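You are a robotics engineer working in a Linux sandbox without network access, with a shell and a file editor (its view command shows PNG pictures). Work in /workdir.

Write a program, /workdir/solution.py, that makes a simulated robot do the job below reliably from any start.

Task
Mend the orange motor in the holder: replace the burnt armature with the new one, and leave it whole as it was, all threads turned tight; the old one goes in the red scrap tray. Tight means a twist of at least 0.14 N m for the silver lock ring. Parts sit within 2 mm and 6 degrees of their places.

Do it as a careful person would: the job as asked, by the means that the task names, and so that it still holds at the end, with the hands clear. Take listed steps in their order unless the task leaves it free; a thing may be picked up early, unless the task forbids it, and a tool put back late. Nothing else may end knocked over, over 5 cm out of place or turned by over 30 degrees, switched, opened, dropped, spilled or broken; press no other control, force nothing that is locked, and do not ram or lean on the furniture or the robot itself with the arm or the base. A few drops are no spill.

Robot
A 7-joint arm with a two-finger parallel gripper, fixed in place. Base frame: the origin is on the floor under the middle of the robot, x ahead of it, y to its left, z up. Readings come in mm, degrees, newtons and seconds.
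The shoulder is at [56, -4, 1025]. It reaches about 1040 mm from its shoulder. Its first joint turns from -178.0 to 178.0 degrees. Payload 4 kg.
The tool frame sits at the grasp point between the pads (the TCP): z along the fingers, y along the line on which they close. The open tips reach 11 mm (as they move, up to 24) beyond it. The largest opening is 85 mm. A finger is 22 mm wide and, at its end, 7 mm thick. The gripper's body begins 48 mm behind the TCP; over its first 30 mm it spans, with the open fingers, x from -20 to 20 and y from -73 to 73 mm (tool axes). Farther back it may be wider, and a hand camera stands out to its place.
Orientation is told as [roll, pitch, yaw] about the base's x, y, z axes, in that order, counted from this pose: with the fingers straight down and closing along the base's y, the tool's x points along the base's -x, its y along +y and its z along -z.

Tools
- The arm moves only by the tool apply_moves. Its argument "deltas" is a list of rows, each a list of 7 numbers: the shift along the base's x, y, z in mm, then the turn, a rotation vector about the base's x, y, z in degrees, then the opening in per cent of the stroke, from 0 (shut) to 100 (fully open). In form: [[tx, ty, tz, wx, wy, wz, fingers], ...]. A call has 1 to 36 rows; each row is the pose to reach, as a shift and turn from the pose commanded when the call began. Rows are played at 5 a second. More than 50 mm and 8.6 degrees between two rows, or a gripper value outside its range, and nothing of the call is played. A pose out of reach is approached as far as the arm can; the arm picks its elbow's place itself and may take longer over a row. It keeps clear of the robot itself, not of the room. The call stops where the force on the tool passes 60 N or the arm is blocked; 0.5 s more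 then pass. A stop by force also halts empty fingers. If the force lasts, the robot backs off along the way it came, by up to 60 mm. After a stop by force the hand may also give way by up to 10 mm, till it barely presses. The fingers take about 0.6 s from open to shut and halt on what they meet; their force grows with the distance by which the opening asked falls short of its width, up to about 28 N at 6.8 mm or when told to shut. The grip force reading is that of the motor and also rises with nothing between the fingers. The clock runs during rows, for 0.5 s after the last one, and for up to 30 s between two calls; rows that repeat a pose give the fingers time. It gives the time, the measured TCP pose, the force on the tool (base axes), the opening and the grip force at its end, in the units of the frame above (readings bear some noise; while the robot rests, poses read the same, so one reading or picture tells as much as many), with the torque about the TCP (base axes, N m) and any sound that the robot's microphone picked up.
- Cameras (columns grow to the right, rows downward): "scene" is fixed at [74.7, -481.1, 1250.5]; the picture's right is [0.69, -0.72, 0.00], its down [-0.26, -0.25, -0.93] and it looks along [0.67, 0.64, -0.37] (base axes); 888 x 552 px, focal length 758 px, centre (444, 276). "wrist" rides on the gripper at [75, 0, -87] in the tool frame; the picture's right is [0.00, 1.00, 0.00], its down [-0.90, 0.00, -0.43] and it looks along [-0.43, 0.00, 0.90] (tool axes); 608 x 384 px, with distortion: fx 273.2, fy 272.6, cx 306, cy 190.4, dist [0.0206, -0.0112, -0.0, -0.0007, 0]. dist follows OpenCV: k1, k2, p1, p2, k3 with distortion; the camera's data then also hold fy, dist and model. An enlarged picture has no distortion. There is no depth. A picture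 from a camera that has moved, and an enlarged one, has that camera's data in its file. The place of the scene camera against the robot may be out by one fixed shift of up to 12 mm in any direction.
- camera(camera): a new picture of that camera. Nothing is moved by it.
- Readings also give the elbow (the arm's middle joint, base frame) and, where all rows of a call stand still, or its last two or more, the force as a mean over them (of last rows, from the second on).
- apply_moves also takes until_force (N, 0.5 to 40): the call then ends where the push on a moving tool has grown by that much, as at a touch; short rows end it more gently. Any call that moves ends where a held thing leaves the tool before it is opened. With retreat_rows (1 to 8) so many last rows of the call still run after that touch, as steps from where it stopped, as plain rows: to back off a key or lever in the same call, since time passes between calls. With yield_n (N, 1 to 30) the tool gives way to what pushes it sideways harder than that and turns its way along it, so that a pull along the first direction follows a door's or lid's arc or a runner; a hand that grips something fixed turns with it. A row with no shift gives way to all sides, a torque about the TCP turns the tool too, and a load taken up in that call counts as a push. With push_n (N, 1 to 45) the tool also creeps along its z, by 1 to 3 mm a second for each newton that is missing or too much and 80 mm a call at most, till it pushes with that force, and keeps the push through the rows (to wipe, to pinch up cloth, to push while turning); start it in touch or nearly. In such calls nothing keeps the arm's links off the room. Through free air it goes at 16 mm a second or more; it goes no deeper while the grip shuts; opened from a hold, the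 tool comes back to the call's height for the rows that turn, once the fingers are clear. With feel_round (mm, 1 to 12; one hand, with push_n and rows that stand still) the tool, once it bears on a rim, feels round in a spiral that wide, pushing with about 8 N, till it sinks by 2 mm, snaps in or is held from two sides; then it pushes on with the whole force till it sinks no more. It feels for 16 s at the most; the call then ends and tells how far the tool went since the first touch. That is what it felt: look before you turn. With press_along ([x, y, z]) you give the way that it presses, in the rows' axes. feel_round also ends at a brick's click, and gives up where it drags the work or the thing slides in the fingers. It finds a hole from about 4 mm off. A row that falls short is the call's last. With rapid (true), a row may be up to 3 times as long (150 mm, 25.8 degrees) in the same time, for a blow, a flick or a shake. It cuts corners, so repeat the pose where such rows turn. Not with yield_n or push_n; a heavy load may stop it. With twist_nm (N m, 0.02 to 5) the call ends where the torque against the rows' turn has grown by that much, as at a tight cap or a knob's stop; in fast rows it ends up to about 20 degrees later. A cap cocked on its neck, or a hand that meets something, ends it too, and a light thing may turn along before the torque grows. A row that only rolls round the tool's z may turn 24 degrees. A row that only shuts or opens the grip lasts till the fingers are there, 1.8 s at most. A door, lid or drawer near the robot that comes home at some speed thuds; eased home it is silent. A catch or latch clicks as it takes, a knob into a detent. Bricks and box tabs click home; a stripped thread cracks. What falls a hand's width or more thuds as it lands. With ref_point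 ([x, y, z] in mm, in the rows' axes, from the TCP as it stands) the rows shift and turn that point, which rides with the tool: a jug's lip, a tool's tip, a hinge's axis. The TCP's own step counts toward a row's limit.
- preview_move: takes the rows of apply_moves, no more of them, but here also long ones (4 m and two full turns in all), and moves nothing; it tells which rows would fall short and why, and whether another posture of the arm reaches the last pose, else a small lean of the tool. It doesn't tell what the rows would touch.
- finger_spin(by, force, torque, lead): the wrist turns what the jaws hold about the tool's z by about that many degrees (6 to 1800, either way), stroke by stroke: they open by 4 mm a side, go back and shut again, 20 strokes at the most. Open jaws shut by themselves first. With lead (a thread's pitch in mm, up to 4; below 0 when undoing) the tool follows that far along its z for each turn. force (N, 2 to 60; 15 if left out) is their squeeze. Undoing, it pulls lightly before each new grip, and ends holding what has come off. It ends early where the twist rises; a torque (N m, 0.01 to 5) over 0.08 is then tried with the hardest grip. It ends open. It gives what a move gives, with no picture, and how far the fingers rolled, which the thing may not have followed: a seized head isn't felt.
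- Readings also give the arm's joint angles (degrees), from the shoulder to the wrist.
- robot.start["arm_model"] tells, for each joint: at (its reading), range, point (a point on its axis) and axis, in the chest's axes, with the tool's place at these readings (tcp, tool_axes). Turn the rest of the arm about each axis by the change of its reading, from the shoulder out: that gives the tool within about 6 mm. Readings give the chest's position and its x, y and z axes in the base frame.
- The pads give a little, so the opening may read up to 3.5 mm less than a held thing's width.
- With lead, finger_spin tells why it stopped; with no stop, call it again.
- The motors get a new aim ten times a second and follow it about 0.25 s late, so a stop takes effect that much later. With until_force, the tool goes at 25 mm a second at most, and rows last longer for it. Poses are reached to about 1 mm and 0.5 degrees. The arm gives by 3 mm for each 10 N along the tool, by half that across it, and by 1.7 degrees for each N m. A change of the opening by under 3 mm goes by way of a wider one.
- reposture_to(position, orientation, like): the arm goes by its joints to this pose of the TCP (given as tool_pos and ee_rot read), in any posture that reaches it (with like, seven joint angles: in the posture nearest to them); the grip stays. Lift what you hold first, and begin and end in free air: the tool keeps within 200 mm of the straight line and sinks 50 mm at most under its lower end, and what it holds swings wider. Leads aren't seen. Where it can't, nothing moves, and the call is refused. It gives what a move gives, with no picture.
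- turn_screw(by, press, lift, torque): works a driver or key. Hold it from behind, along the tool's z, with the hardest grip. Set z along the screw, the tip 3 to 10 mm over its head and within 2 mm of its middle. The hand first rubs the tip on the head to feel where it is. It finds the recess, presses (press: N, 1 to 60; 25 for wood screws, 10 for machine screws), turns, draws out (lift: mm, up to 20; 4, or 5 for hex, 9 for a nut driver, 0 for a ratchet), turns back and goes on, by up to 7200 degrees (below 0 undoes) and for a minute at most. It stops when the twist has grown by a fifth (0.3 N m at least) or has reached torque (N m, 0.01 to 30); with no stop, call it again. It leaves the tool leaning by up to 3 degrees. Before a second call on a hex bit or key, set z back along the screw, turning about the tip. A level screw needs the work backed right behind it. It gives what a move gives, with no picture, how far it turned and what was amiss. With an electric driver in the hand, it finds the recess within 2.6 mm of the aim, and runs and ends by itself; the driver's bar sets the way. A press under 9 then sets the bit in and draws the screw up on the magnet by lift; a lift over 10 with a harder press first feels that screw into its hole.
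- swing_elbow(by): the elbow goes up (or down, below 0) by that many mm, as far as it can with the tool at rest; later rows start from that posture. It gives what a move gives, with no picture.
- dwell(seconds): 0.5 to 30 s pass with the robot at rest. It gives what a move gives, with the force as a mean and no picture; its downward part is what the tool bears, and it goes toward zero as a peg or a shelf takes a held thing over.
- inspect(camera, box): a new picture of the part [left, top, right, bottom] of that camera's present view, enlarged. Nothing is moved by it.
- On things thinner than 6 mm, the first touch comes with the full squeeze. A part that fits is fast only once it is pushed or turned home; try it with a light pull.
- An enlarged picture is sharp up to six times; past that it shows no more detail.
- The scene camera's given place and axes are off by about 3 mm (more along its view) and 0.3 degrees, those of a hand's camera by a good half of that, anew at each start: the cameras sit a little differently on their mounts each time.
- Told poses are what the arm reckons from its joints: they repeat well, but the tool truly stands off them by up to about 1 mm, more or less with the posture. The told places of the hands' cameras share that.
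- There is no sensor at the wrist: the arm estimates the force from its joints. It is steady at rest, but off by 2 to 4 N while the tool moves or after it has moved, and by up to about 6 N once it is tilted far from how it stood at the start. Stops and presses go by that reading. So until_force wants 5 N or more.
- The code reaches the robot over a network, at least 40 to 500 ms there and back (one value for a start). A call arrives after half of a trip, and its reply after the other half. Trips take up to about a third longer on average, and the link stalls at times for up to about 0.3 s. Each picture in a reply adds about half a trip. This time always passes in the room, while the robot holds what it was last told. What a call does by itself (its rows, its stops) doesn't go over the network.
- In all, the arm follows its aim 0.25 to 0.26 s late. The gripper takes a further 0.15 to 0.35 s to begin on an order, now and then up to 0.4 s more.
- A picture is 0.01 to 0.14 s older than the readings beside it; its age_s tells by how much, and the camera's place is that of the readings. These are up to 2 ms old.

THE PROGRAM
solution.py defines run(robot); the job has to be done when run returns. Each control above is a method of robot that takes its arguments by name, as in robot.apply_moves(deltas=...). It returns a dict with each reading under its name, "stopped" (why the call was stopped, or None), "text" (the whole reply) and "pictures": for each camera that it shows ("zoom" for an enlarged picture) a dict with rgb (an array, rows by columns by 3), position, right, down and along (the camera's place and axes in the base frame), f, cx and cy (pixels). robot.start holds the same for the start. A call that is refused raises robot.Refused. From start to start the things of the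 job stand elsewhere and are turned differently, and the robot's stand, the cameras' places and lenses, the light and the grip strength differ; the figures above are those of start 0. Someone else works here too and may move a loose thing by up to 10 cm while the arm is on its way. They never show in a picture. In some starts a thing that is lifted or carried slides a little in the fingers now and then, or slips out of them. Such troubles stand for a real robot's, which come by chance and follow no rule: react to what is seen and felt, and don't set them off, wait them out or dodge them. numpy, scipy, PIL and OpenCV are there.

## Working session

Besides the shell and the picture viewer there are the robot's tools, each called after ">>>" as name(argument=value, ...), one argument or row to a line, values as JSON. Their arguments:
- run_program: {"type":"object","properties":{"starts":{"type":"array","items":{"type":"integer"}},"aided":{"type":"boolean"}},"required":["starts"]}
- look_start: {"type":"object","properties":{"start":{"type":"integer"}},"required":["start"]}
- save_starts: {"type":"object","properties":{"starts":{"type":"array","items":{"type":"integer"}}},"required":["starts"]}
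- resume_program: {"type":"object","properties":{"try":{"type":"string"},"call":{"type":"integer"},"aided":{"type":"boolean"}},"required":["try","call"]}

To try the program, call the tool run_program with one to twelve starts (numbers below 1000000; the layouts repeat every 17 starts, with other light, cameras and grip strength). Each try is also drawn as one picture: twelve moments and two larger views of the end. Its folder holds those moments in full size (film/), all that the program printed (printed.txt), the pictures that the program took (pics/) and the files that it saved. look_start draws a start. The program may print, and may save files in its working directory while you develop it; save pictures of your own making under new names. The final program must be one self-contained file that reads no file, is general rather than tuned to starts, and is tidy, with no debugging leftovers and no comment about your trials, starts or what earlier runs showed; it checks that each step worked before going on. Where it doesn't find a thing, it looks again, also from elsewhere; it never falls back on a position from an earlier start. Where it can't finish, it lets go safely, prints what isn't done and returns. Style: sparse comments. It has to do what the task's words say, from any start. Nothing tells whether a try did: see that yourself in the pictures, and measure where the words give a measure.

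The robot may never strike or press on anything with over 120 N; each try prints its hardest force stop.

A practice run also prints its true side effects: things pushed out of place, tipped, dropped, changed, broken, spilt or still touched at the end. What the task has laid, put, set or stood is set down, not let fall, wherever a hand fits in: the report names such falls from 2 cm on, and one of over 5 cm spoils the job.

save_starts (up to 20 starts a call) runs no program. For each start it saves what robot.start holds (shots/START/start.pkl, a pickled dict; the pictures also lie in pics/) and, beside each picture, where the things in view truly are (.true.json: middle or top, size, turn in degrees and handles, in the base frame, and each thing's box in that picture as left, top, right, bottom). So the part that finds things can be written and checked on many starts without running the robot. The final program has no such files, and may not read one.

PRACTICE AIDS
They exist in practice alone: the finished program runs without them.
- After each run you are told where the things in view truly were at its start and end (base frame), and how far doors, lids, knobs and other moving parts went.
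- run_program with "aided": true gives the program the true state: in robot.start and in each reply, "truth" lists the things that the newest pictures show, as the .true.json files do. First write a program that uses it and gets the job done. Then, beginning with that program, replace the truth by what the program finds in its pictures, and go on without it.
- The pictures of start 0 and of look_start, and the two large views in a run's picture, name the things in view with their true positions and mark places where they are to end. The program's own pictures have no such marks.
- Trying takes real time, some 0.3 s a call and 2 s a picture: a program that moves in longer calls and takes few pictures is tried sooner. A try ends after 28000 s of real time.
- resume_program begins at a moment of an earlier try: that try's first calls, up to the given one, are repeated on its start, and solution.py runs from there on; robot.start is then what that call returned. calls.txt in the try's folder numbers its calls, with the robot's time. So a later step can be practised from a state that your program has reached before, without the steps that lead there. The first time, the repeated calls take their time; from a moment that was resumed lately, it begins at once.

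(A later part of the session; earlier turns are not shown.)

```bash
cd /workdir/dev; cat job.py | head -420
```

```text
class Job:
    def __init__(self, robot):
        self.robot, self.arm = robot, Arm(robot)
        self.mount, self.gains, self.bench = np.zeros(6), 1.0, USUAL_BENCH
        self.motor = self.map = self.first_map = self.tray = None
        self.places = {}    # where parts stand on the bench
        self.held = self.foot = self.axis = None    # the part in the fingers, with its foot and axis in the tool frame
        self.plate_turn = self.plate_heading = None

    # Looking

    def look(self):
        return View(self.robot.camera(camera='wrist')['pictures']['wrist'], self.mount, self.gains)

    def zoom(self, point, span):
        v = EYE_AXES @ (self.arm.R.T @ (point - self.arm.pos) - EYE - self.mount[:3])
        lens = self.robot.start['pictures']['wrist']
        size = np.array(lens['rgb'].shape[1::-1], float)
        half = size / 2 * np.clip(lens['f'] * span / v[2] / size[1], 1 / 6, 1)
        middle = np.clip([lens['cx'], lens['cy']] + lens['f'] * v[:2] / v[2], half, size - half)
        box = [int(round(b)) for b in (*(middle - half), *(middle + half))]
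        return View(self.robot.inspect(camera='wrist', box=box)['pictures']['zoom'], self.mount, self.gains)

    def close_up(self, part, foot, axis=UP, margin=0.0):
        return self.zoom(foot + axis * 0.7 * part.height, margin + (56 if part in ROTORS else 2 * part.radius + 20))

    def overlook(self, xy, aside=0.0):
        """A picture straight down on the bench around xy, from above everything on it."""
        yaw = outward_yaw(xy)
        pos = at(xy + 130 * heading(yaw) + aside * heading(yaw + 90), self.bench + 292)
        self.rise()
        self.move(pos, yaw, 25.0, opening=None if self.held else 85.0, step=25.0 if self.held else 40.0)
        return self.look()

    def find_motor(self):
        guesses = motor_guesses(View(self.robot.start['pictures']['scene']))[:3]
        for near in guesses + [SHOULDER[:2] + 620 * heading(a) for a in (0, -35, 35, -70, 70)]:
            first = self.overlook(near)
            seen = sorted((first.on_level(p, self.bench + 98) for p in bells_from_above(first)), key=lambda p: gap(p, near))
            for point in seen[:3]:
                # A drawing of the motor on the leaflet shifts differently between two views than the motor does.
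                second = self.overlook(point[:2], 70.0)
                again = [second.on_level(p, self.bench + 98) for p in bells_from_above(second)]
                match = [p for p in again if gap(p, point) < 3 + 0.03 * gap(first.eye, second.eye)]
                if match:
                    self.motor = (match[0][:2] + point[:2]) / 2
                    self.gains = WOOD / wood_colour(second, self.motor, self.bench)
                    return
        raise Trouble('the motor is not to be found')

    def survey(self):
        """Maps the bench anew and finds the tray and the new armature on it."""
        views = [self.overlook(self.motor, aside) for aside in (110.0, -20.0)]
        self.map = BenchMap(views, self.motor, self.bench)
        self.first_map = self.first_map or self.map
        self.places.pop(NEW, None)
        spots = [xy for xy in copper_spots(views, self.motor, self.bench) if self.map.is_open(xy)]
        if spots and self.held is not NEW:
            self.places[NEW] = spots[0]
        self.note_places()
        self.tray = next(filter(None, (find_tray(v, self.motor, self.bench) for v in views)), None)
        return views

    def note_places(self):
        self.map.leave_out([(self.motor, 52.0)] + [(xy, self.footprint(part)[0][0] + 10) for part, xy in self.places.items()])

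    def calibrate(self):
        """Finds the motor's axis, the bench's height and the camera's true place on the hand."""
        sightings, near = [], self.motor
        yaw = outward_yaw(self.motor)
        for turn, back, height in ((0, 0, 190), (0, 55, 150), (0, 0, 128), (0, -25, 150), (110, 0, 128), (180, 0, 160), (180, 0, 128)):
            pos = at(near + back * heading(yaw), self.bench + height)
            while not in_reach(pos, yaw, 0.0):
                pos += at(5 * heading(yaw), 0)
            self.travel(pos, yaw + turn, 0.0, 85.0)
            view = self.zoom(at(near, self.bench + BUSH_TOP), 50)
            bush = find_bush(view, near, self.bench + BUSH_TOP)
            if bush is not None:
                sightings.append((view.pic, view.axes @ (bush - view.eye)))
                near = bush[:2] if len(sightings) == 1 else near
        if len(sightings) < 5:
            raise Trouble("the motor's top is not to be seen clearly")
        bush, self.mount, _ = solve_mount(sightings)
        self.motor, self.bench = bush[:2], bush[2] - BUSH_TOP
        self.feel_bench()
        bush, self.mount, miss = solve_mount(sightings, self.bench + BUSH_TOP)
        self.motor = bush[:2]
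        if miss > 0.8:
            raise Trouble('the views of the motor do not agree')

    def feel_bench(self):
        for _ in range(3):
            xy, yaw = self.free_spot(SPACER)
            self.travel(at(xy, self.carry_height()), yaw, 0.0, 0.0)
            if self.spot_is_bare(xy):
                self.move(at(xy, self.bench + tip_reach(0) + 10))
                touched = self.arm.go(at(xy, self.bench + tip_reach(0) - 8), step=1.0, hold=0, until_force=5)
                felt = self.arm.pos[2] - tip_reach(0)
                if touched and abs(felt - self.bench) < 4:
                    self.bench = self.map.bench = felt
                    return
            self.survey()
        raise Trouble('no bare place on the bench to feel')

    def recognise(self, view, part, foot, reach, share):
        """The foot of the upright part, if the view shows it within reach of this one."""
        foot, match = fit_outline(view, part, foot, np.eye(3), reach)
        if match < share * part.clear:
            return None
        if part is PLATE:
            line = tower_heading(view, foot)
            if line is None:
                return None
            self.plate_turn = line if self.plate_turn is None else self.plate_turn + wrap(line - self.plate_turn, 180)
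        return foot

    def see_on_bench(self, part, foot, reach):
        return self.recognise(self.close_up(part, foot, margin=2 * reach - 8), part, foot, (reach, reach, 0), 0.68)

    def see_in_motor(self, part):
        """How far above its seat the part sits on the motor's axis; None if it is not there."""
        seat = at(self.motor, self.bench + part.seat)
        for back, height in ((0, 135), (20, 150)):
            yaw = outward_yaw(self.motor)
            self.travel(at(self.motor + back * heading(yaw), self.bench + height), yaw, 0.0, part.width + 16)
            foot = self.recognise(self.close_up(part, seat), part, seat + 3 * UP, (0.35, 0.35, 6), 0.5)
            if foot is not None:
                return foot[2] - seat[2]
        return None

    def see_held(self):
        """Measures how the part now sits in the fingers; false if it is askew past telling."""
        arm, part = self.arm, self.held
        foot, axis, across = arm.pos + arm.R @ self.foot, arm.R @ self.axis, arm.R[:, 1]
        view = self.close_up(part, foot, axis, margin=4 + 14 * (part in ROTORS))
        pads = foot + axis * (axis @ (arm.pos + arm.R[:, 2] * (tip_reach(part.width) - 3) - foot))
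        foot, axes, match = fit_held(view, part, foot, np.column_stack([np.cross(across, axis), across, axis]), pads)
        if match < 0.55 * part.clear:
            return False
        self.foot = arm.R.T @ (foot - arm.pos)
        if axes[:, 2] @ axis < np.cos(np.radians(2.5)):
            self.axis = arm.R.T @ axes[:, 2]
        return True

    def grip_depth(self):
        """How much of the held part's length lies between the pads."""
        top = 56.4 if self.held in ROTORS else self.held.height
        return top - self.axis @ (tip_reach(self.held.width) * UP - self.foot)

    # Getting about

    @staticmethod
    def footprint(part):
        return [(34.0, 21.0), (12.0, 80.0)] if part is NEW else [(part.radius, part.height)]

    def posts(self, leave_out=None):
        posts = [(self.motor, 48.0, 24.0), (self.motor, 27.0, 55.0), (self.motor, 22.0, 86.0), (self.motor, 15.0, 106.0)]
        return posts + [(xy, *size) for part, xy in self.places.items() if part is not leave_out for size in self.footprint(part)]

    def hand_room(self, pos, yaw, lean, opening, leave_out=None):
        return self.map.room(np.asarray(pos)[..., None, :] + hand_outline(opening) @ posture(yaw, lean).T, self.posts(leave_out))

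    def carry_height(self):
        if self.held is None:
            return self.bench + SHAFT_TOP + 40
        return self.bench + max(SHAFT_TOP + 40, (CAN_RIM + 14 if self.held in ROTORS else SHAFT_TOP + 16) + self.foot[2])

    def move(self, pos, yaw=None, lean=None, **options):
        stopped = self.arm.go(pos, yaw, lean, **options)
        self.check_hold(stopped)
        if stopped and np.linalg.norm(self.arm.pos - pos) > 4:
            raise Trouble(f'the arm was stopped on its way ({stopped})')

    def check_hold(self, stopped=''):
        if self.held and ('left the tool' in stopped or self.arm.width < 2.2):
            self.held = None
            raise Slipped

    def rise(self, step=12.0, **options):
        if self.arm.aim[2] < self.carry_height() - 1:
            self.move(at(self.arm.aim, self.carry_height()), step=step, hold=0, **options)

    def travel(self, pos, yaw, lean=0.0, opening=None):
        """Up, across and down; the hand turns away from the leaflet where it would swing too near."""
        arm = self.arm
        if gap(arm.aim, pos) > 60 or abs(wrap(yaw - arm.yaw)) > 10 or arm.aim[2] < self.bench + SHAFT_TOP + 15:
            self.rise()
        over = at(pos, max(pos[2], min(self.carry_height(), arm.aim[2] + 1)))
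        step = 18.0 if self.held else 35.0
        turn = arm.turn_to(yaw, pos)
        route = [arm.aim + (over - arm.aim) * s + hand_outline(85) @ posture(arm.yaw + turn * s, lean).T for s in np.linspace(0, 1, 20)]
        if abs(turn) > 25 and self.map.look_up(self.map.tall, np.array(route)).min() < 15:
            hub = at(self.motor + 75 * heading(outward_yaw(self.motor) + 60), max(over[2], self.carry_height()))
            self.move(hub, lean=lean, step=step, hold=0)
            self.move(hub, yaw, hold=0)
        if over[2] < pos[2] + 8:
            over = pos
        self.move(over, yaw, lean, opening=opening, step=step, hold=3)
        if over[2] > pos[2]:
            self.move(pos, step=step / 2, hold=3)

    def free_spot(self, part):
        """The bare place near the motor with the most room for this part and the hand."""
        xy = grid((340, 10.0), (340, 10.0)) + self.motor
        reach = np.linalg.norm(xy - SHOULDER[:2], axis=1)
        xy = xy[(reach < 699) & (reach > 380) & (self.map.look_up(self.map.edge, xy) > part.radius + 30)]
        foot = np.column_stack([xy, np.full(len(xy), self.bench)])
        own = self.map.room(foot[:, None], self.posts()) - part.radius
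        foot, own = foot[own > 6], own[own > 6]
        site = 0.1 * np.minimum(self.map.look_up(self.map.edge, foot), 110) - 0.05 * np.linalg.norm(foot[:, :2] - self.motor, axis=1)
        options = []
        for turn in range(-90, 91, 30):
            yaw = outward_yaw(self.motor) + turn
            hand = self.hand_room(foot + UP * (part.tips + tip_reach(part.width)), yaw, 0.0, part.width + 18)
            merit = np.minimum(np.minimum(own, hand + 8), 28) + site - 0.03 * abs(turn)
            options += [(merit[k], k, yaw) for k in np.flatnonzero(hand > 5)]
        if not options:
            raise Trouble(f'no room on the bench for the {part.name}')
        _, k, yaw = max(options)
        return foot[k, :2], yaw

    def spot_is_bare(self, xy):
        view = self.look()
        plan = Plan(view, xy, self.bench, 24, 2.0)
        open_to_view = plan.seen & (plan.pixels[..., 1] < 150) & (np.linalg.norm(plan.xy - xy, axis=-1) < 24)
        wood = coloured(cv2.blur(plan.rgb, (2, 2)), 'wood', 0.7 * wood_colour(view, xy, self.bench)[1])
        return np.sum(open_to_view & ~wood) < 20

    # Taking hold

    def grasp_pose(self, part, foot, yaw, lean):
        tips = foot + UP * (part.tips + 8 * np.sin(np.radians(abs(lean))))
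        return tips - tip_reach(part.width) * posture(yaw, lean)[:, 2]

    def choose_grasp(self, part, foot):
        """The yaw and lean, within reach, with the most room round the hand."""
        options = []
        for yaw in (self.plate_turn - 90, self.plate_turn + 90) if part is PLATE else outward_yaw(foot) + np.arange(-150, 151, 15):
            leans = [lean for lean in (0, 6, -6, 12, -12, 18, -18, 24, -24)
                     if in_reach(at(self.grasp_pose(part, foot, yaw, lean), self.bench + (168 if part is NEW else 148)), yaw, lean)]
            if leans:
                room = self.hand_room(self.grasp_pose(part, foot, yaw, leans[0]), yaw, leans[0], part.width + 16, part)
                options.append((min(room, 14) - 0.4 * abs(leans[0]) - 0.02 * abs(wrap(yaw - outward_yaw(foot))), yaw, leans[0]))
        if not options:
            raise Trouble(f'the {part.name} is out of reach')
        return max(options)[1:]

    def close_on(self, part, foot):
        arm = self.arm
        goal = self.grasp_pose(part, foot, arm.yaw, arm.lean)
        arm.go(goal, step=3.0, hold=3, until_force=8)
        if np.linalg.norm(arm.pos - goal) > 1.8:
            return False
        arm.jaws(0)
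        if abs(arm.width - part.width) > 1.2:
            arm.jaws(part.width + 16)
            return False
        self.held = part
        self.foot, self.axis = arm.R.T @ (foot - arm.pos) * [1, 0, 1], arm.R.T @ UP * [1, 0, 1]
        return True

    def take_from_motor(self, part, rise):
        foot = at(self.motor, self.bench + part.seat + rise * (rise > 2))
        yaw = outward_yaw(self.motor)
        if part is PLATE:
            yaw += wrap(self.plate_turn - 90 - yaw, 180)
        self.move(at(self.motor, self.arm.aim[2]), yaw, hold=0)
        self.move(self.grasp_pose(part, foot, 0, 0) + 8 * UP, step=8.0)
        if self.close_on(part, foot):
            self.rise(5.0, until_force=25)

    def take_from_bench(self, part):
        foot = at(self.places[part], self.bench + BLOCK_FOOT * (part is NEW))
        yaw, lean = self.choose_grasp(part, foot)
        self.travel(at(self.grasp_pose(part, foot, yaw, lean), self.carry_height()), yaw, lean, part.width + 16)
        foot = self.see_on_bench(part, foot, 12)
        if foot is not None:
            self.move(self.grasp_pose(part, foot, yaw, lean) + UP * (part.height - part.tips + 14), step=15.0, hold=3)
            foot = self.see_on_bench(part, foot, 5)
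        if foot is None:
            del self.places[part]
            return
        self.places[part] = foot[:2]
        if part is PLATE:
            yaw += wrap(self.plate_turn - 90 - yaw, 180)
        self.move(at(self.grasp_pose(part, foot, yaw, lean), self.arm.aim[2] - 4), yaw)
        if self.close_on(part, foot):
            del self.places[part]
            self.move(self.arm.aim + 20 * UP, step=4.0, hold=0)
        else:
            self.survey()

    # Putting down

    def upright_pose(self, foot, yaw):
        """The tool's position and lean that stand the held part upright at this place."""
        lean = np.degrees(np.arctan2(self.axis[0], -self.axis[2]))
        return foot - posture(yaw, lean) @ self.foot, lean

    def foot_height(self):
        return (self.arm.pos + self.arm.R @ self.foot)[2]

    def lower_to(self, foot, slack):
        """Lowers the held part till it touches; gives how far above this place its foot then is."""
        goal, _ = self.upright_pose(foot, self.arm.yaw)
        self.check_hold(self.arm.go(goal - slack * UP, step=1.5, hold=0, until_force=6))
        return self.foot_height() - foot[2]

    def let_go(self):
        part, self.held = self.held, None
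        self.arm.jaws(self.arm.width + 14)
        self.move(self.arm.aim + UP * (part.height - part.tips + 12), step=6.0, hold=3)

    def park(self):
        part = self.held
        for _ in range(3):
            xy, yaw = self.free_spot(part)
            foot, turn = at(xy, self.bench), wrap(yaw - self.arm.yaw)
            pos, lean = self.upright_pose(foot, yaw)
            self.travel(at(pos, self.carry_height()), yaw, lean)
            if part is PLATE:
                self.plate_turn += turn
            if self.spot_is_bare(xy):
                self.see_held()
                pos, lean = self.upright_pose(foot, yaw)
                self.check_hold(self.arm.go(pos + 16 * UP, lean=lean, step=14.0, until_force=15))
                if self.lower_to(foot, 6) < 7:
                    self.let_go()
                    foot = self.see_on_bench(part, foot, 6)
                    if foot is not None:
                        self.places[part] = foot[:2]
                    return
            self.survey()
        raise Trouble(f'the {part.name} cannot be put down')

    def fit_in(self):
        part = self.held
        seat = at(self.motor, self.bench + part.seat + THREAD * (part is RING))
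        yaw = outward_yaw(self.motor)
        if part is PLATE:
            yaw = self.arm.yaw + wrap(self.plate_heading - self.plate_turn)
            self.plate_turn = self.plate_heading
        pos, lean = self.upright_pose(seat, yaw)
        self.travel(at(pos, self.carry_height()), yaw, lean)
        if not self.see_held() and part is not NEW:
            return self.park()
        start = self.bench + (CAN_RIM if part is NEW else SHAFT_TOP) + 4 - seat[2]
        for nudge in [(0, 0)] * 2 + [r * heading(yaw + a) for r in (0.9, 1.8) for a in (0, 180, 90, 270)]:
            place = seat + at(nudge, 0)
            pos, lean = self.upright_pose(place, yaw)
            self.move(pos + start * UP, lean=lean, step=4.0, hold=3)
            high = self.lower_to(place, 4)
            if high > 1.5 and self.see_held():
                high = self.foot_height() - seat[2]
            if high < (4 if part is NEW else 1.8):
                return self.let_go()
            start = high + 3
            self.move(self.arm.aim + 3 * UP, step=1.5, hold=0)
        self.rise(4.0)
        if part is NEW:
            raise Trouble('the new armature does not go in')
        self.park()

    def scrap(self):
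        """Lays the held armature down in the tray, leaning so that it tips over as its end touches."""
        for _ in range(3):
            if self.tray:
                yaw, lean, pos, under = self.choose_tray_pose()
                self.travel(at(pos, self.carry_height()), yaw, 0.0)
                view = self.look()
                if np.mean(coloured(view.sample(view.project(under)), 'red')) > 0.5:
                    self.move(at(pos, self.carry_height()), yaw, lean)
                    self.move(pos + 50 * UP, step=14.0)
                    self.check_hold(self.arm.go(pos, step=2.5, hold=0, until_force=6))
                    self.held = None
                    self.arm.jaws(24)
                    self.move(self.arm.aim + 25 * (UP - self.arm.aim_R[:, 2]), step=8.0, hold=0)
                    return
            self.survey()
        raise Trouble('the scrap tray is not to be found')

    def choose_tray_pose(self):
        middle, long_side = self.tray
        options = []
        for k in range(4):
            yaw, lean = long_side + 90 * k, 42.0
            pos = at(middle + 14 * heading(yaw), self.bench + TRAY_FLOOR + 18) - tip_reach(7.7) * posture(yaw, lean)[:, 2]
            off = abs(wrap(yaw - outward_yaw(middle)))
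            if in_reach(at(pos, self.carry_height()), yaw, lean) and off < 135:
                options.append((min(self.hand_room(pos + 22 * UP, yaw, lean, 25), 20) + 6 * (k % 2 == 0) - 0.05 * off, yaw, lean, pos))
        if not options:
            raise Trouble('the scrap tray is out of reach')
        floor = [at(middle + a * heading(long_side) + b * heading(long_side + 90), self.bench + TRAY_FLOOR) for a, b in grid((40, 10), (30, 10))]
        return *max(options, key=lambda o: o[0])[1:], np.array(floor)

    def burnt_is_in_tray(self):
        views = self.survey()
        if not self.tray:
            return False
        plan = Plan(views[0], self.tray[0], self.bench + TRAY_FLOOR + 11, 90, 1.5)
        tray = coloured(plan.rgb, 'red')
        return tray.any() and np.sum(shrink(hull(tray), 3) & ~spread(tray, 1)) * plan.cell ** 2 > 200

    # Finding what has been moved or dropped

    def clues(self, part, views):
        """Places that were bare and now show something, the likeliest to be this part first."""
        found = []
        for view in views:
            plan = Plan(view, self.motor, self.bench + 6, 420, 1.0)
            light = wood_colour(view, self.motor, self.bench)[1]
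            bare_before = self.first_map.was_bare(plan.xy)
            new = plan.seen & (plan.pixels[..., 1] < ABOVE_FINGERS) & ~cover(view, plan, self.posts(), self.bench)
            own = coloured(plan.rgb, part.colour, light)
            new &= bare_before & (own | ~coloured(plan.rgb, 'wood', 0.6 * light))
            for _, box, mask in blobs(spread(shrink(new, 1), 3), 110):
                if max(box[2:4]) < 95:
                    share = np.sum(mask & new & own) / np.sum(mask & new)
```

```bash
cd /workdir/dev; cat job.py | tail -n +421; cat run.py dbg.py data.py
```

```text
                    size = min(box[4] / (3.2 * (part.radius + 2) ** 2), 3.2 * (part.radius + 2) ** 2 / box[4])
                    found.append((min(share, 0.4) + 0.3 * size, plan.place(box[:2] + box[2:4] / 2)))
        places = []
        for _, xy in sorted(found, key=lambda f: -f[0]):
            if all(gap(xy, other) > 15 for other in places):
                places.append(xy)
        return places

    def search(self, part):
        """Looks over the bench, then closely at each likely thing, until the part is found standing."""
        for attempt in range(3):
            self.places.pop(part, None)
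            views = self.survey()
            if part is NEW and NEW in self.places:
                return
            if attempt:
                views = [self.overlook(self.motor, aside) for aside in ((240.0, 40.0), (-90.0, 170.0))[attempt - 1]]
            for xy in self.clues(part, views)[:4]:
                foot = at(xy, self.bench)
                self.places[part] = xy
                self.note_places()
                yaw = outward_yaw(xy)
                if in_reach(at(xy + 40 * heading(yaw), self.carry_height()), yaw, 12.0):
                    self.travel(at(xy + 40 * heading(yaw), self.carry_height()), yaw, 12.0, 85.0)
                    foot = self.see_on_bench(part, foot, 16)
                    if foot is not None:
                        self.places[part] = foot[:2]
                        return self.note_places()
                del self.places[part]
        raise Trouble(f'the {part.name} is not to be found')

    # The steps

    def over_ring(self, rise):
        self.travel(at(self.motor, self.bench + 135), outward_yaw(self.motor), 0.0, RING.width + 20)
        self.move(at(self.motor, self.bench + RING.seat + rise - 2.5 + tip_reach(RING.width)), step=6.0, hold=3)

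    def undo_ring(self):
        if self.see_in_motor(RING) is None:
            raise Trouble('the lock ring is not to be seen')
        self.over_ring(0.0)
        for _ in range(7):
            if 'come off' in self.arm.spin(by=-1800, force=40, lead=-1.0):
                self.arm.grip, self.held = 0.0, RING
                self.foot, self.axis = UP * (tip_reach(RING.width) - 2), -UP
                if self.arm.width > RING.width - 2 and self.see_held() and self.grip_depth() > 7:
                    return self.move(at(self.motor, self.carry_height()), lean=0.0, step=4.0)
                self.lower_to(at(self.motor, self.bench + RING.seat + THREAD), 4)
                self.let_go()
                self.over_ring(THREAD)
        raise Trouble('the lock ring does not come off')

    def remove(self, part):
        for _ in range(TRIES):
            try:
                if not self.held:
                    rise = self.see_in_motor(part)
                    if rise is None:
                        return self.search(part)
                    if part is PLATE and self.plate_heading is None:
                        self.plate_heading = self.plate_turn
                    self.take_from_motor(part, rise)
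                if self.held:
                    self.park()
                    return None if part in self.places else self.search(part)
            except Slipped:
                pass
        raise Trouble(f'the {part.name} cannot be taken off')

    def discard(self):
        self.survey()
        for _ in range(TRIES):
            try:
                rise = self.see_in_motor(BURNT)
                if rise is None:
                    self.search(BURNT)
                else:
                    self.take_from_motor(BURNT, rise)
                if not self.held:
                    continue
                self.scrap()
            except Slipped:
                pass
            if self.burnt_is_in_tray():
                return
        raise Trouble('the burnt armature does not get into the tray')

    def install(self, part):
        rise = None
        for _ in range(2 * TRIES):
            try:
                if rise is not None:
                    self.take_from_motor(part, rise)
                else:
                    if part not in self.places:
                        self.search(part)
                    self.take_from_bench(part)
                    if not self.held:
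                        continue
                if self.held:
                    self.fit_in()
            except Slipped:
                pass
            rise = None if part in self.places else self.see_in_motor(part)
            if rise is not None and rise < 2.2 + 1.2 * THREAD * (part is RING):
                return
        raise Trouble(f'the {part.name} cannot be fitted')

    def tighten_ring(self):
        self.over_ring(1.5)
        stops = 0
        for _ in range(8):
            stopped = self.arm.spin(by=1800 if stops == 0 else 60, force=40, torque=0.3, lead=1.0)
            stops += 'torque' in stopped
            if stops > 1 and 'torque' in stopped and abs(self.arm.r['fingers rolled']) < 15:
                break
            if stops:
                self.move(at(self.motor, self.bench + RING.seat - 2 + tip_reach(RING.width)), lean=0.0, opening=RING.width + 20, step=2.0)
        self.arm.grip = 80.0
        self.rise(6.0)
        rise = self.see_in_motor(RING)
        if not stops or rise is None or rise > 2.2:
            raise Trouble('the lock ring does not turn tight')

    def mend(self, todo):
        """Works through the steps, striking each off the list as it is done."""
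        self.find_motor()
        self.survey()
        self.calibrate()
        while todo:
            _, step = todo[0]
            step()
            todo.pop(0)
        self.overlook(self.motor)

    def steps(self):
        return ([('undo the lock ring', self.undo_ring)]
                + [(f'take off the {p.name}', partial(self.remove, p)) for p in (RING, BELL, SPACER, PLATE)]
                + [('put the burnt armature in the tray', self.discard)]
                + [(f'fit the {p.name}', partial(self.install, p)) for p in (NEW, PLATE, SPACER, BELL, RING)]
                + [('tighten the lock ring', self.tighten_ring)])

    def back_off(self):
        """Sets down whatever is held, on the bench, and lifts the hand clear."""
        arm = self.arm
        if self.held:
            try:
                xy, yaw = self.free_spot(self.held)
                self.travel(at(xy, self.carry_height()), yaw)
            except (Trouble, Slipped):
                pass
            arm.go(at(arm.aim, self.bench + 15), step=4.0, hold=0, until_force=6)
            arm.jaws(arm.width + 14)
        arm.go(at(arm.aim, max(arm.aim[2], self.bench + 170)), step=10.0)


def run(robot):
    job = Job(robot)
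    todo = job.steps()
    try:
        job.mend(todo)
    except (Trouble, Slipped, robot.Refused) as trouble:
        print(f'Stopped: {trouble}. Not done: {", ".join(name for name, _ in todo) or "nothing"}.')
        job.back_off()


import builtins, pickle, traceback, sys
TRUTH, DATA, STATE, SNAP = {}, [], {}, {}
KEYS = {'silver lock ring': 'lock ring', 'blue end bell': 'end bell', 'cream shaft spacer': 'spacer', 'green brush plate': 'brush plate',
        'burnt armature': 'burnt armature', 'new armature': 'new armature', 'red scrap tray': 'tray', 'beech block': 'block', 'motor leaflet': 'leaflet'}
PARTS = {p.name: p for p in (RING, BELL, SPACER, PLATE, NEW, BURNT)}


def short(x):
    if isinstance(x, (np.ndarray, float)):
        return np.round(x, 2).tolist()
    if isinstance(x, (tuple, list)):
        return [short(y) for y in x]
    return x.name if isinstance(x, Part) else x if isinstance(x, (str, int, bool, dict, np.generic, type(None))) else '_'


def log(*a):
    with open('log.txt', 'a') as f:
        builtins.print(*[short(x) for x in a], file=f)


def traced(f, name):
    def inner(*a, **k):
        out = f(*a, **k)
        log('   >', name, [x for x in a if isinstance(x, Part)], out)
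        return out
    return inner


def snapshot(job):
    return dict(motor=job.motor, bench=job.bench, mount=job.mount, gains=job.gains, tray=job.tray, foot=job.foot, axis=job.axis,
                plate_turn=job.plate_turn, plate_heading=job.plate_heading, held=job.held and job.held.name,
                places={p.name: xy for p, xy in job.places.items()}, todo=len(STATE['todo']), grip=job.arm.grip)


class Spy:
    def __init__(self, robot):
        self._r, self.start, self.Refused, self.n = robot, robot.start, robot.Refused, 0
        self.note('start', {}, robot.start)

    def note(self, name, kw, r):
        job = STATE.get('job')
        frames = []
        f = sys._getframe()
        while f:
            if isinstance(f.f_locals.get('self'), Job) and f.f_code.co_name not in ('inner', 'mend', 'move', 'zoom', 'close_up', 'look'):
                frames.append(f.f_code.co_name)
                if isinstance(f.f_locals.get('part'), Part):
                    STATE['part'] = f.f_locals['part'].name
            f = f.f_back
        where = '<'.join(frames)
        moved = []
        for t in r.get('truth', []):
            k = KEYS.get(t['name'])
            if k and 'centre' in t:
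                old = TRUTH.get(k)
                if old is None or np.abs(np.subtract(old['centre'], t['centre'])).max() > 1.5 or abs(old.get('tilt', 0) - t.get('tilt', 0)) > 2:
                    moved.append(k)
                TRUTH[k] = t
        held = job.held.name if job and job.held else None
        line = f"{self.n} t={r.get('clock', '')} {name} {where} [{STATE.get('part')}]"
        if 'tool_pos' in r and name not in ('camera', 'inspect'):
            line += f" pos={r['tool_pos']} rot={r['ee_rot']} F={r['contact_force']} w={r['width']} q7={r['joint angles'][6]}"
            skip = ('chest', 'elbow', 'joint', 'clock', 'tool_pos', 'ee_rot', 'contact_force', 'wrist_torque', 'width', 'grip_force', 'mean force')
            extra = ' | '.join(l for l in r['text'].splitlines() if not l.startswith(skip))
            extra = extra.replace("the force on the tool changed by as much as was asked; the commanded pose now lies on the row's line, as far along as the tool got", 'TOUCH')
            if extra:
                line += ' !! ' + extra
            if held in TRUTH and any(KEYS.get(t['name']) == held for t in r.get('truth', [])):
                R = Rot.from_euler('xyz', r['ee_rot'], degrees=True).as_matrix() @ DOWN
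                line += f" HELD {held} {np.round(R.T @ (np.array(TRUTH[held]['centre']) - r['tool_pos']), 1).tolist()} tilt {TRUTH[held].get('tilt')}"
        for k in moved:
            if k != held:
                line += f" MOVED {k} {TRUTH[k]['centre']} yaw {TRUTH[k].get('yaw')} tilt {TRUTH[k].get('tilt')}"
        log(line)
        if job:
            SNAP[self.n] = snapshot(job)
        if name in ('camera', 'inspect') and job:
            pic = dict(next(iter(r['pictures'].values())))
            pic['rgb'] = cv2.imencode('.png', np.asarray(pic['rgb'], np.uint8))[1]
            DATA.append(dict(snapshot(job), n=self.n, where=where, pic=pic, truth=dict(TRUTH), pos=job.arm.pos, R=job.arm.R, width=job.arm.width,
                             part=STATE.get('part')))

    def __getattr__(self, name):
        def call(**kw):
            r = getattr(self._r, name)(**kw)
            self.n += 1
            self.note(name, kw, r)
            return r
        return call


for _n in ('fit_outline', 'tower_heading', 'solve_mount'):
    globals()[_n] = traced(globals()[_n], _n)
for _n in ('see_in_motor', 'lower_to', 'grip_depth', 'free_spot', 'spot_is_bare', 'choose_grasp', 'burnt_is_in_tray', 'clues'):
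    setattr(Job, _n, traced(getattr(Job, _n), _n))
_fit_held = fit_held


def fit_held(view, part, foot, axes, pivot):
    f, a, m = _fit_held(view, part, foot, axes, pivot)
    log('   > fit_held', part, 'shift', axes.T @ (f - foot), 'pitch', float(np.degrees(np.arcsin(axes[:, 0] @ a[:, 2]))), 'match', m / part.clear)
    return f, a, m


def run(robot):
    job = STATE['job'] = Job(Spy(robot))
    todo = STATE['todo'] = job.steps()
    try:
        globals().get('dev_main', Job.mend)(job, todo)
        log('DONE')
    except Exception:
        log('FAILED', traceback.format_exc()[-900:])
        print('FAILED', traceback.format_exc()[-200:])
        try:
            job.look()
            job.back_off()
        except Exception:
            log(traceback.format_exc()[-300:])
    pickle.dump(DATA, open('data.pkl', 'wb'))
    pickle.dump(SNAP, open('snap.pkl', 'wb'))
import pickle, sys, numpy as np, cv2
sys.path.insert(0,'/workdir')
def src(*names):
    g={}
    exec(''.join(open(f'/workdir/dev/{n}.py').read() for n in names), g)
    return g
def load(run):
    D=pickle.load(open(f'/workdir/runs/{run}/data.pkl','rb'))
    for d in D:
        d['pic']['rgb']=cv2.imdecode(d['pic']['rgb'],1)
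        d['run']=run
    return D
def sheet(ims, cols, width, labels=None, out='/workdir/v.png'):
    t=[]
    for i,im in enumerate(ims):
        im=np.clip(im,0,255).astype(np.uint8)
        h=int(im.shape[0]*width/im.shape[1])
        im=cv2.resize(im,(width,h),interpolation=cv2.INTER_AREA if width<im.shape[1] else cv2.INTER_CUBIC).copy()
        if labels: cv2.putText(im,str(labels[i]),(3,14),cv2.FONT_HERSHEY_SIMPLEX,0.45,(255,255,0),1,cv2.LINE_AA)
        t.append(im)
    H=max(i.shape[0] for i in t)
    t=[np.pad(i,((0,H-i.shape[0]+2),(0,2),(0,0))) for i in t]
    while len(t)%cols: t.append(np.zeros_like(t[0]))
    cv2.imwrite(out,np.vstack([np.hstack(t[k:k+cols]) for k in range(0,len(t),cols)])[...,::-1])
```

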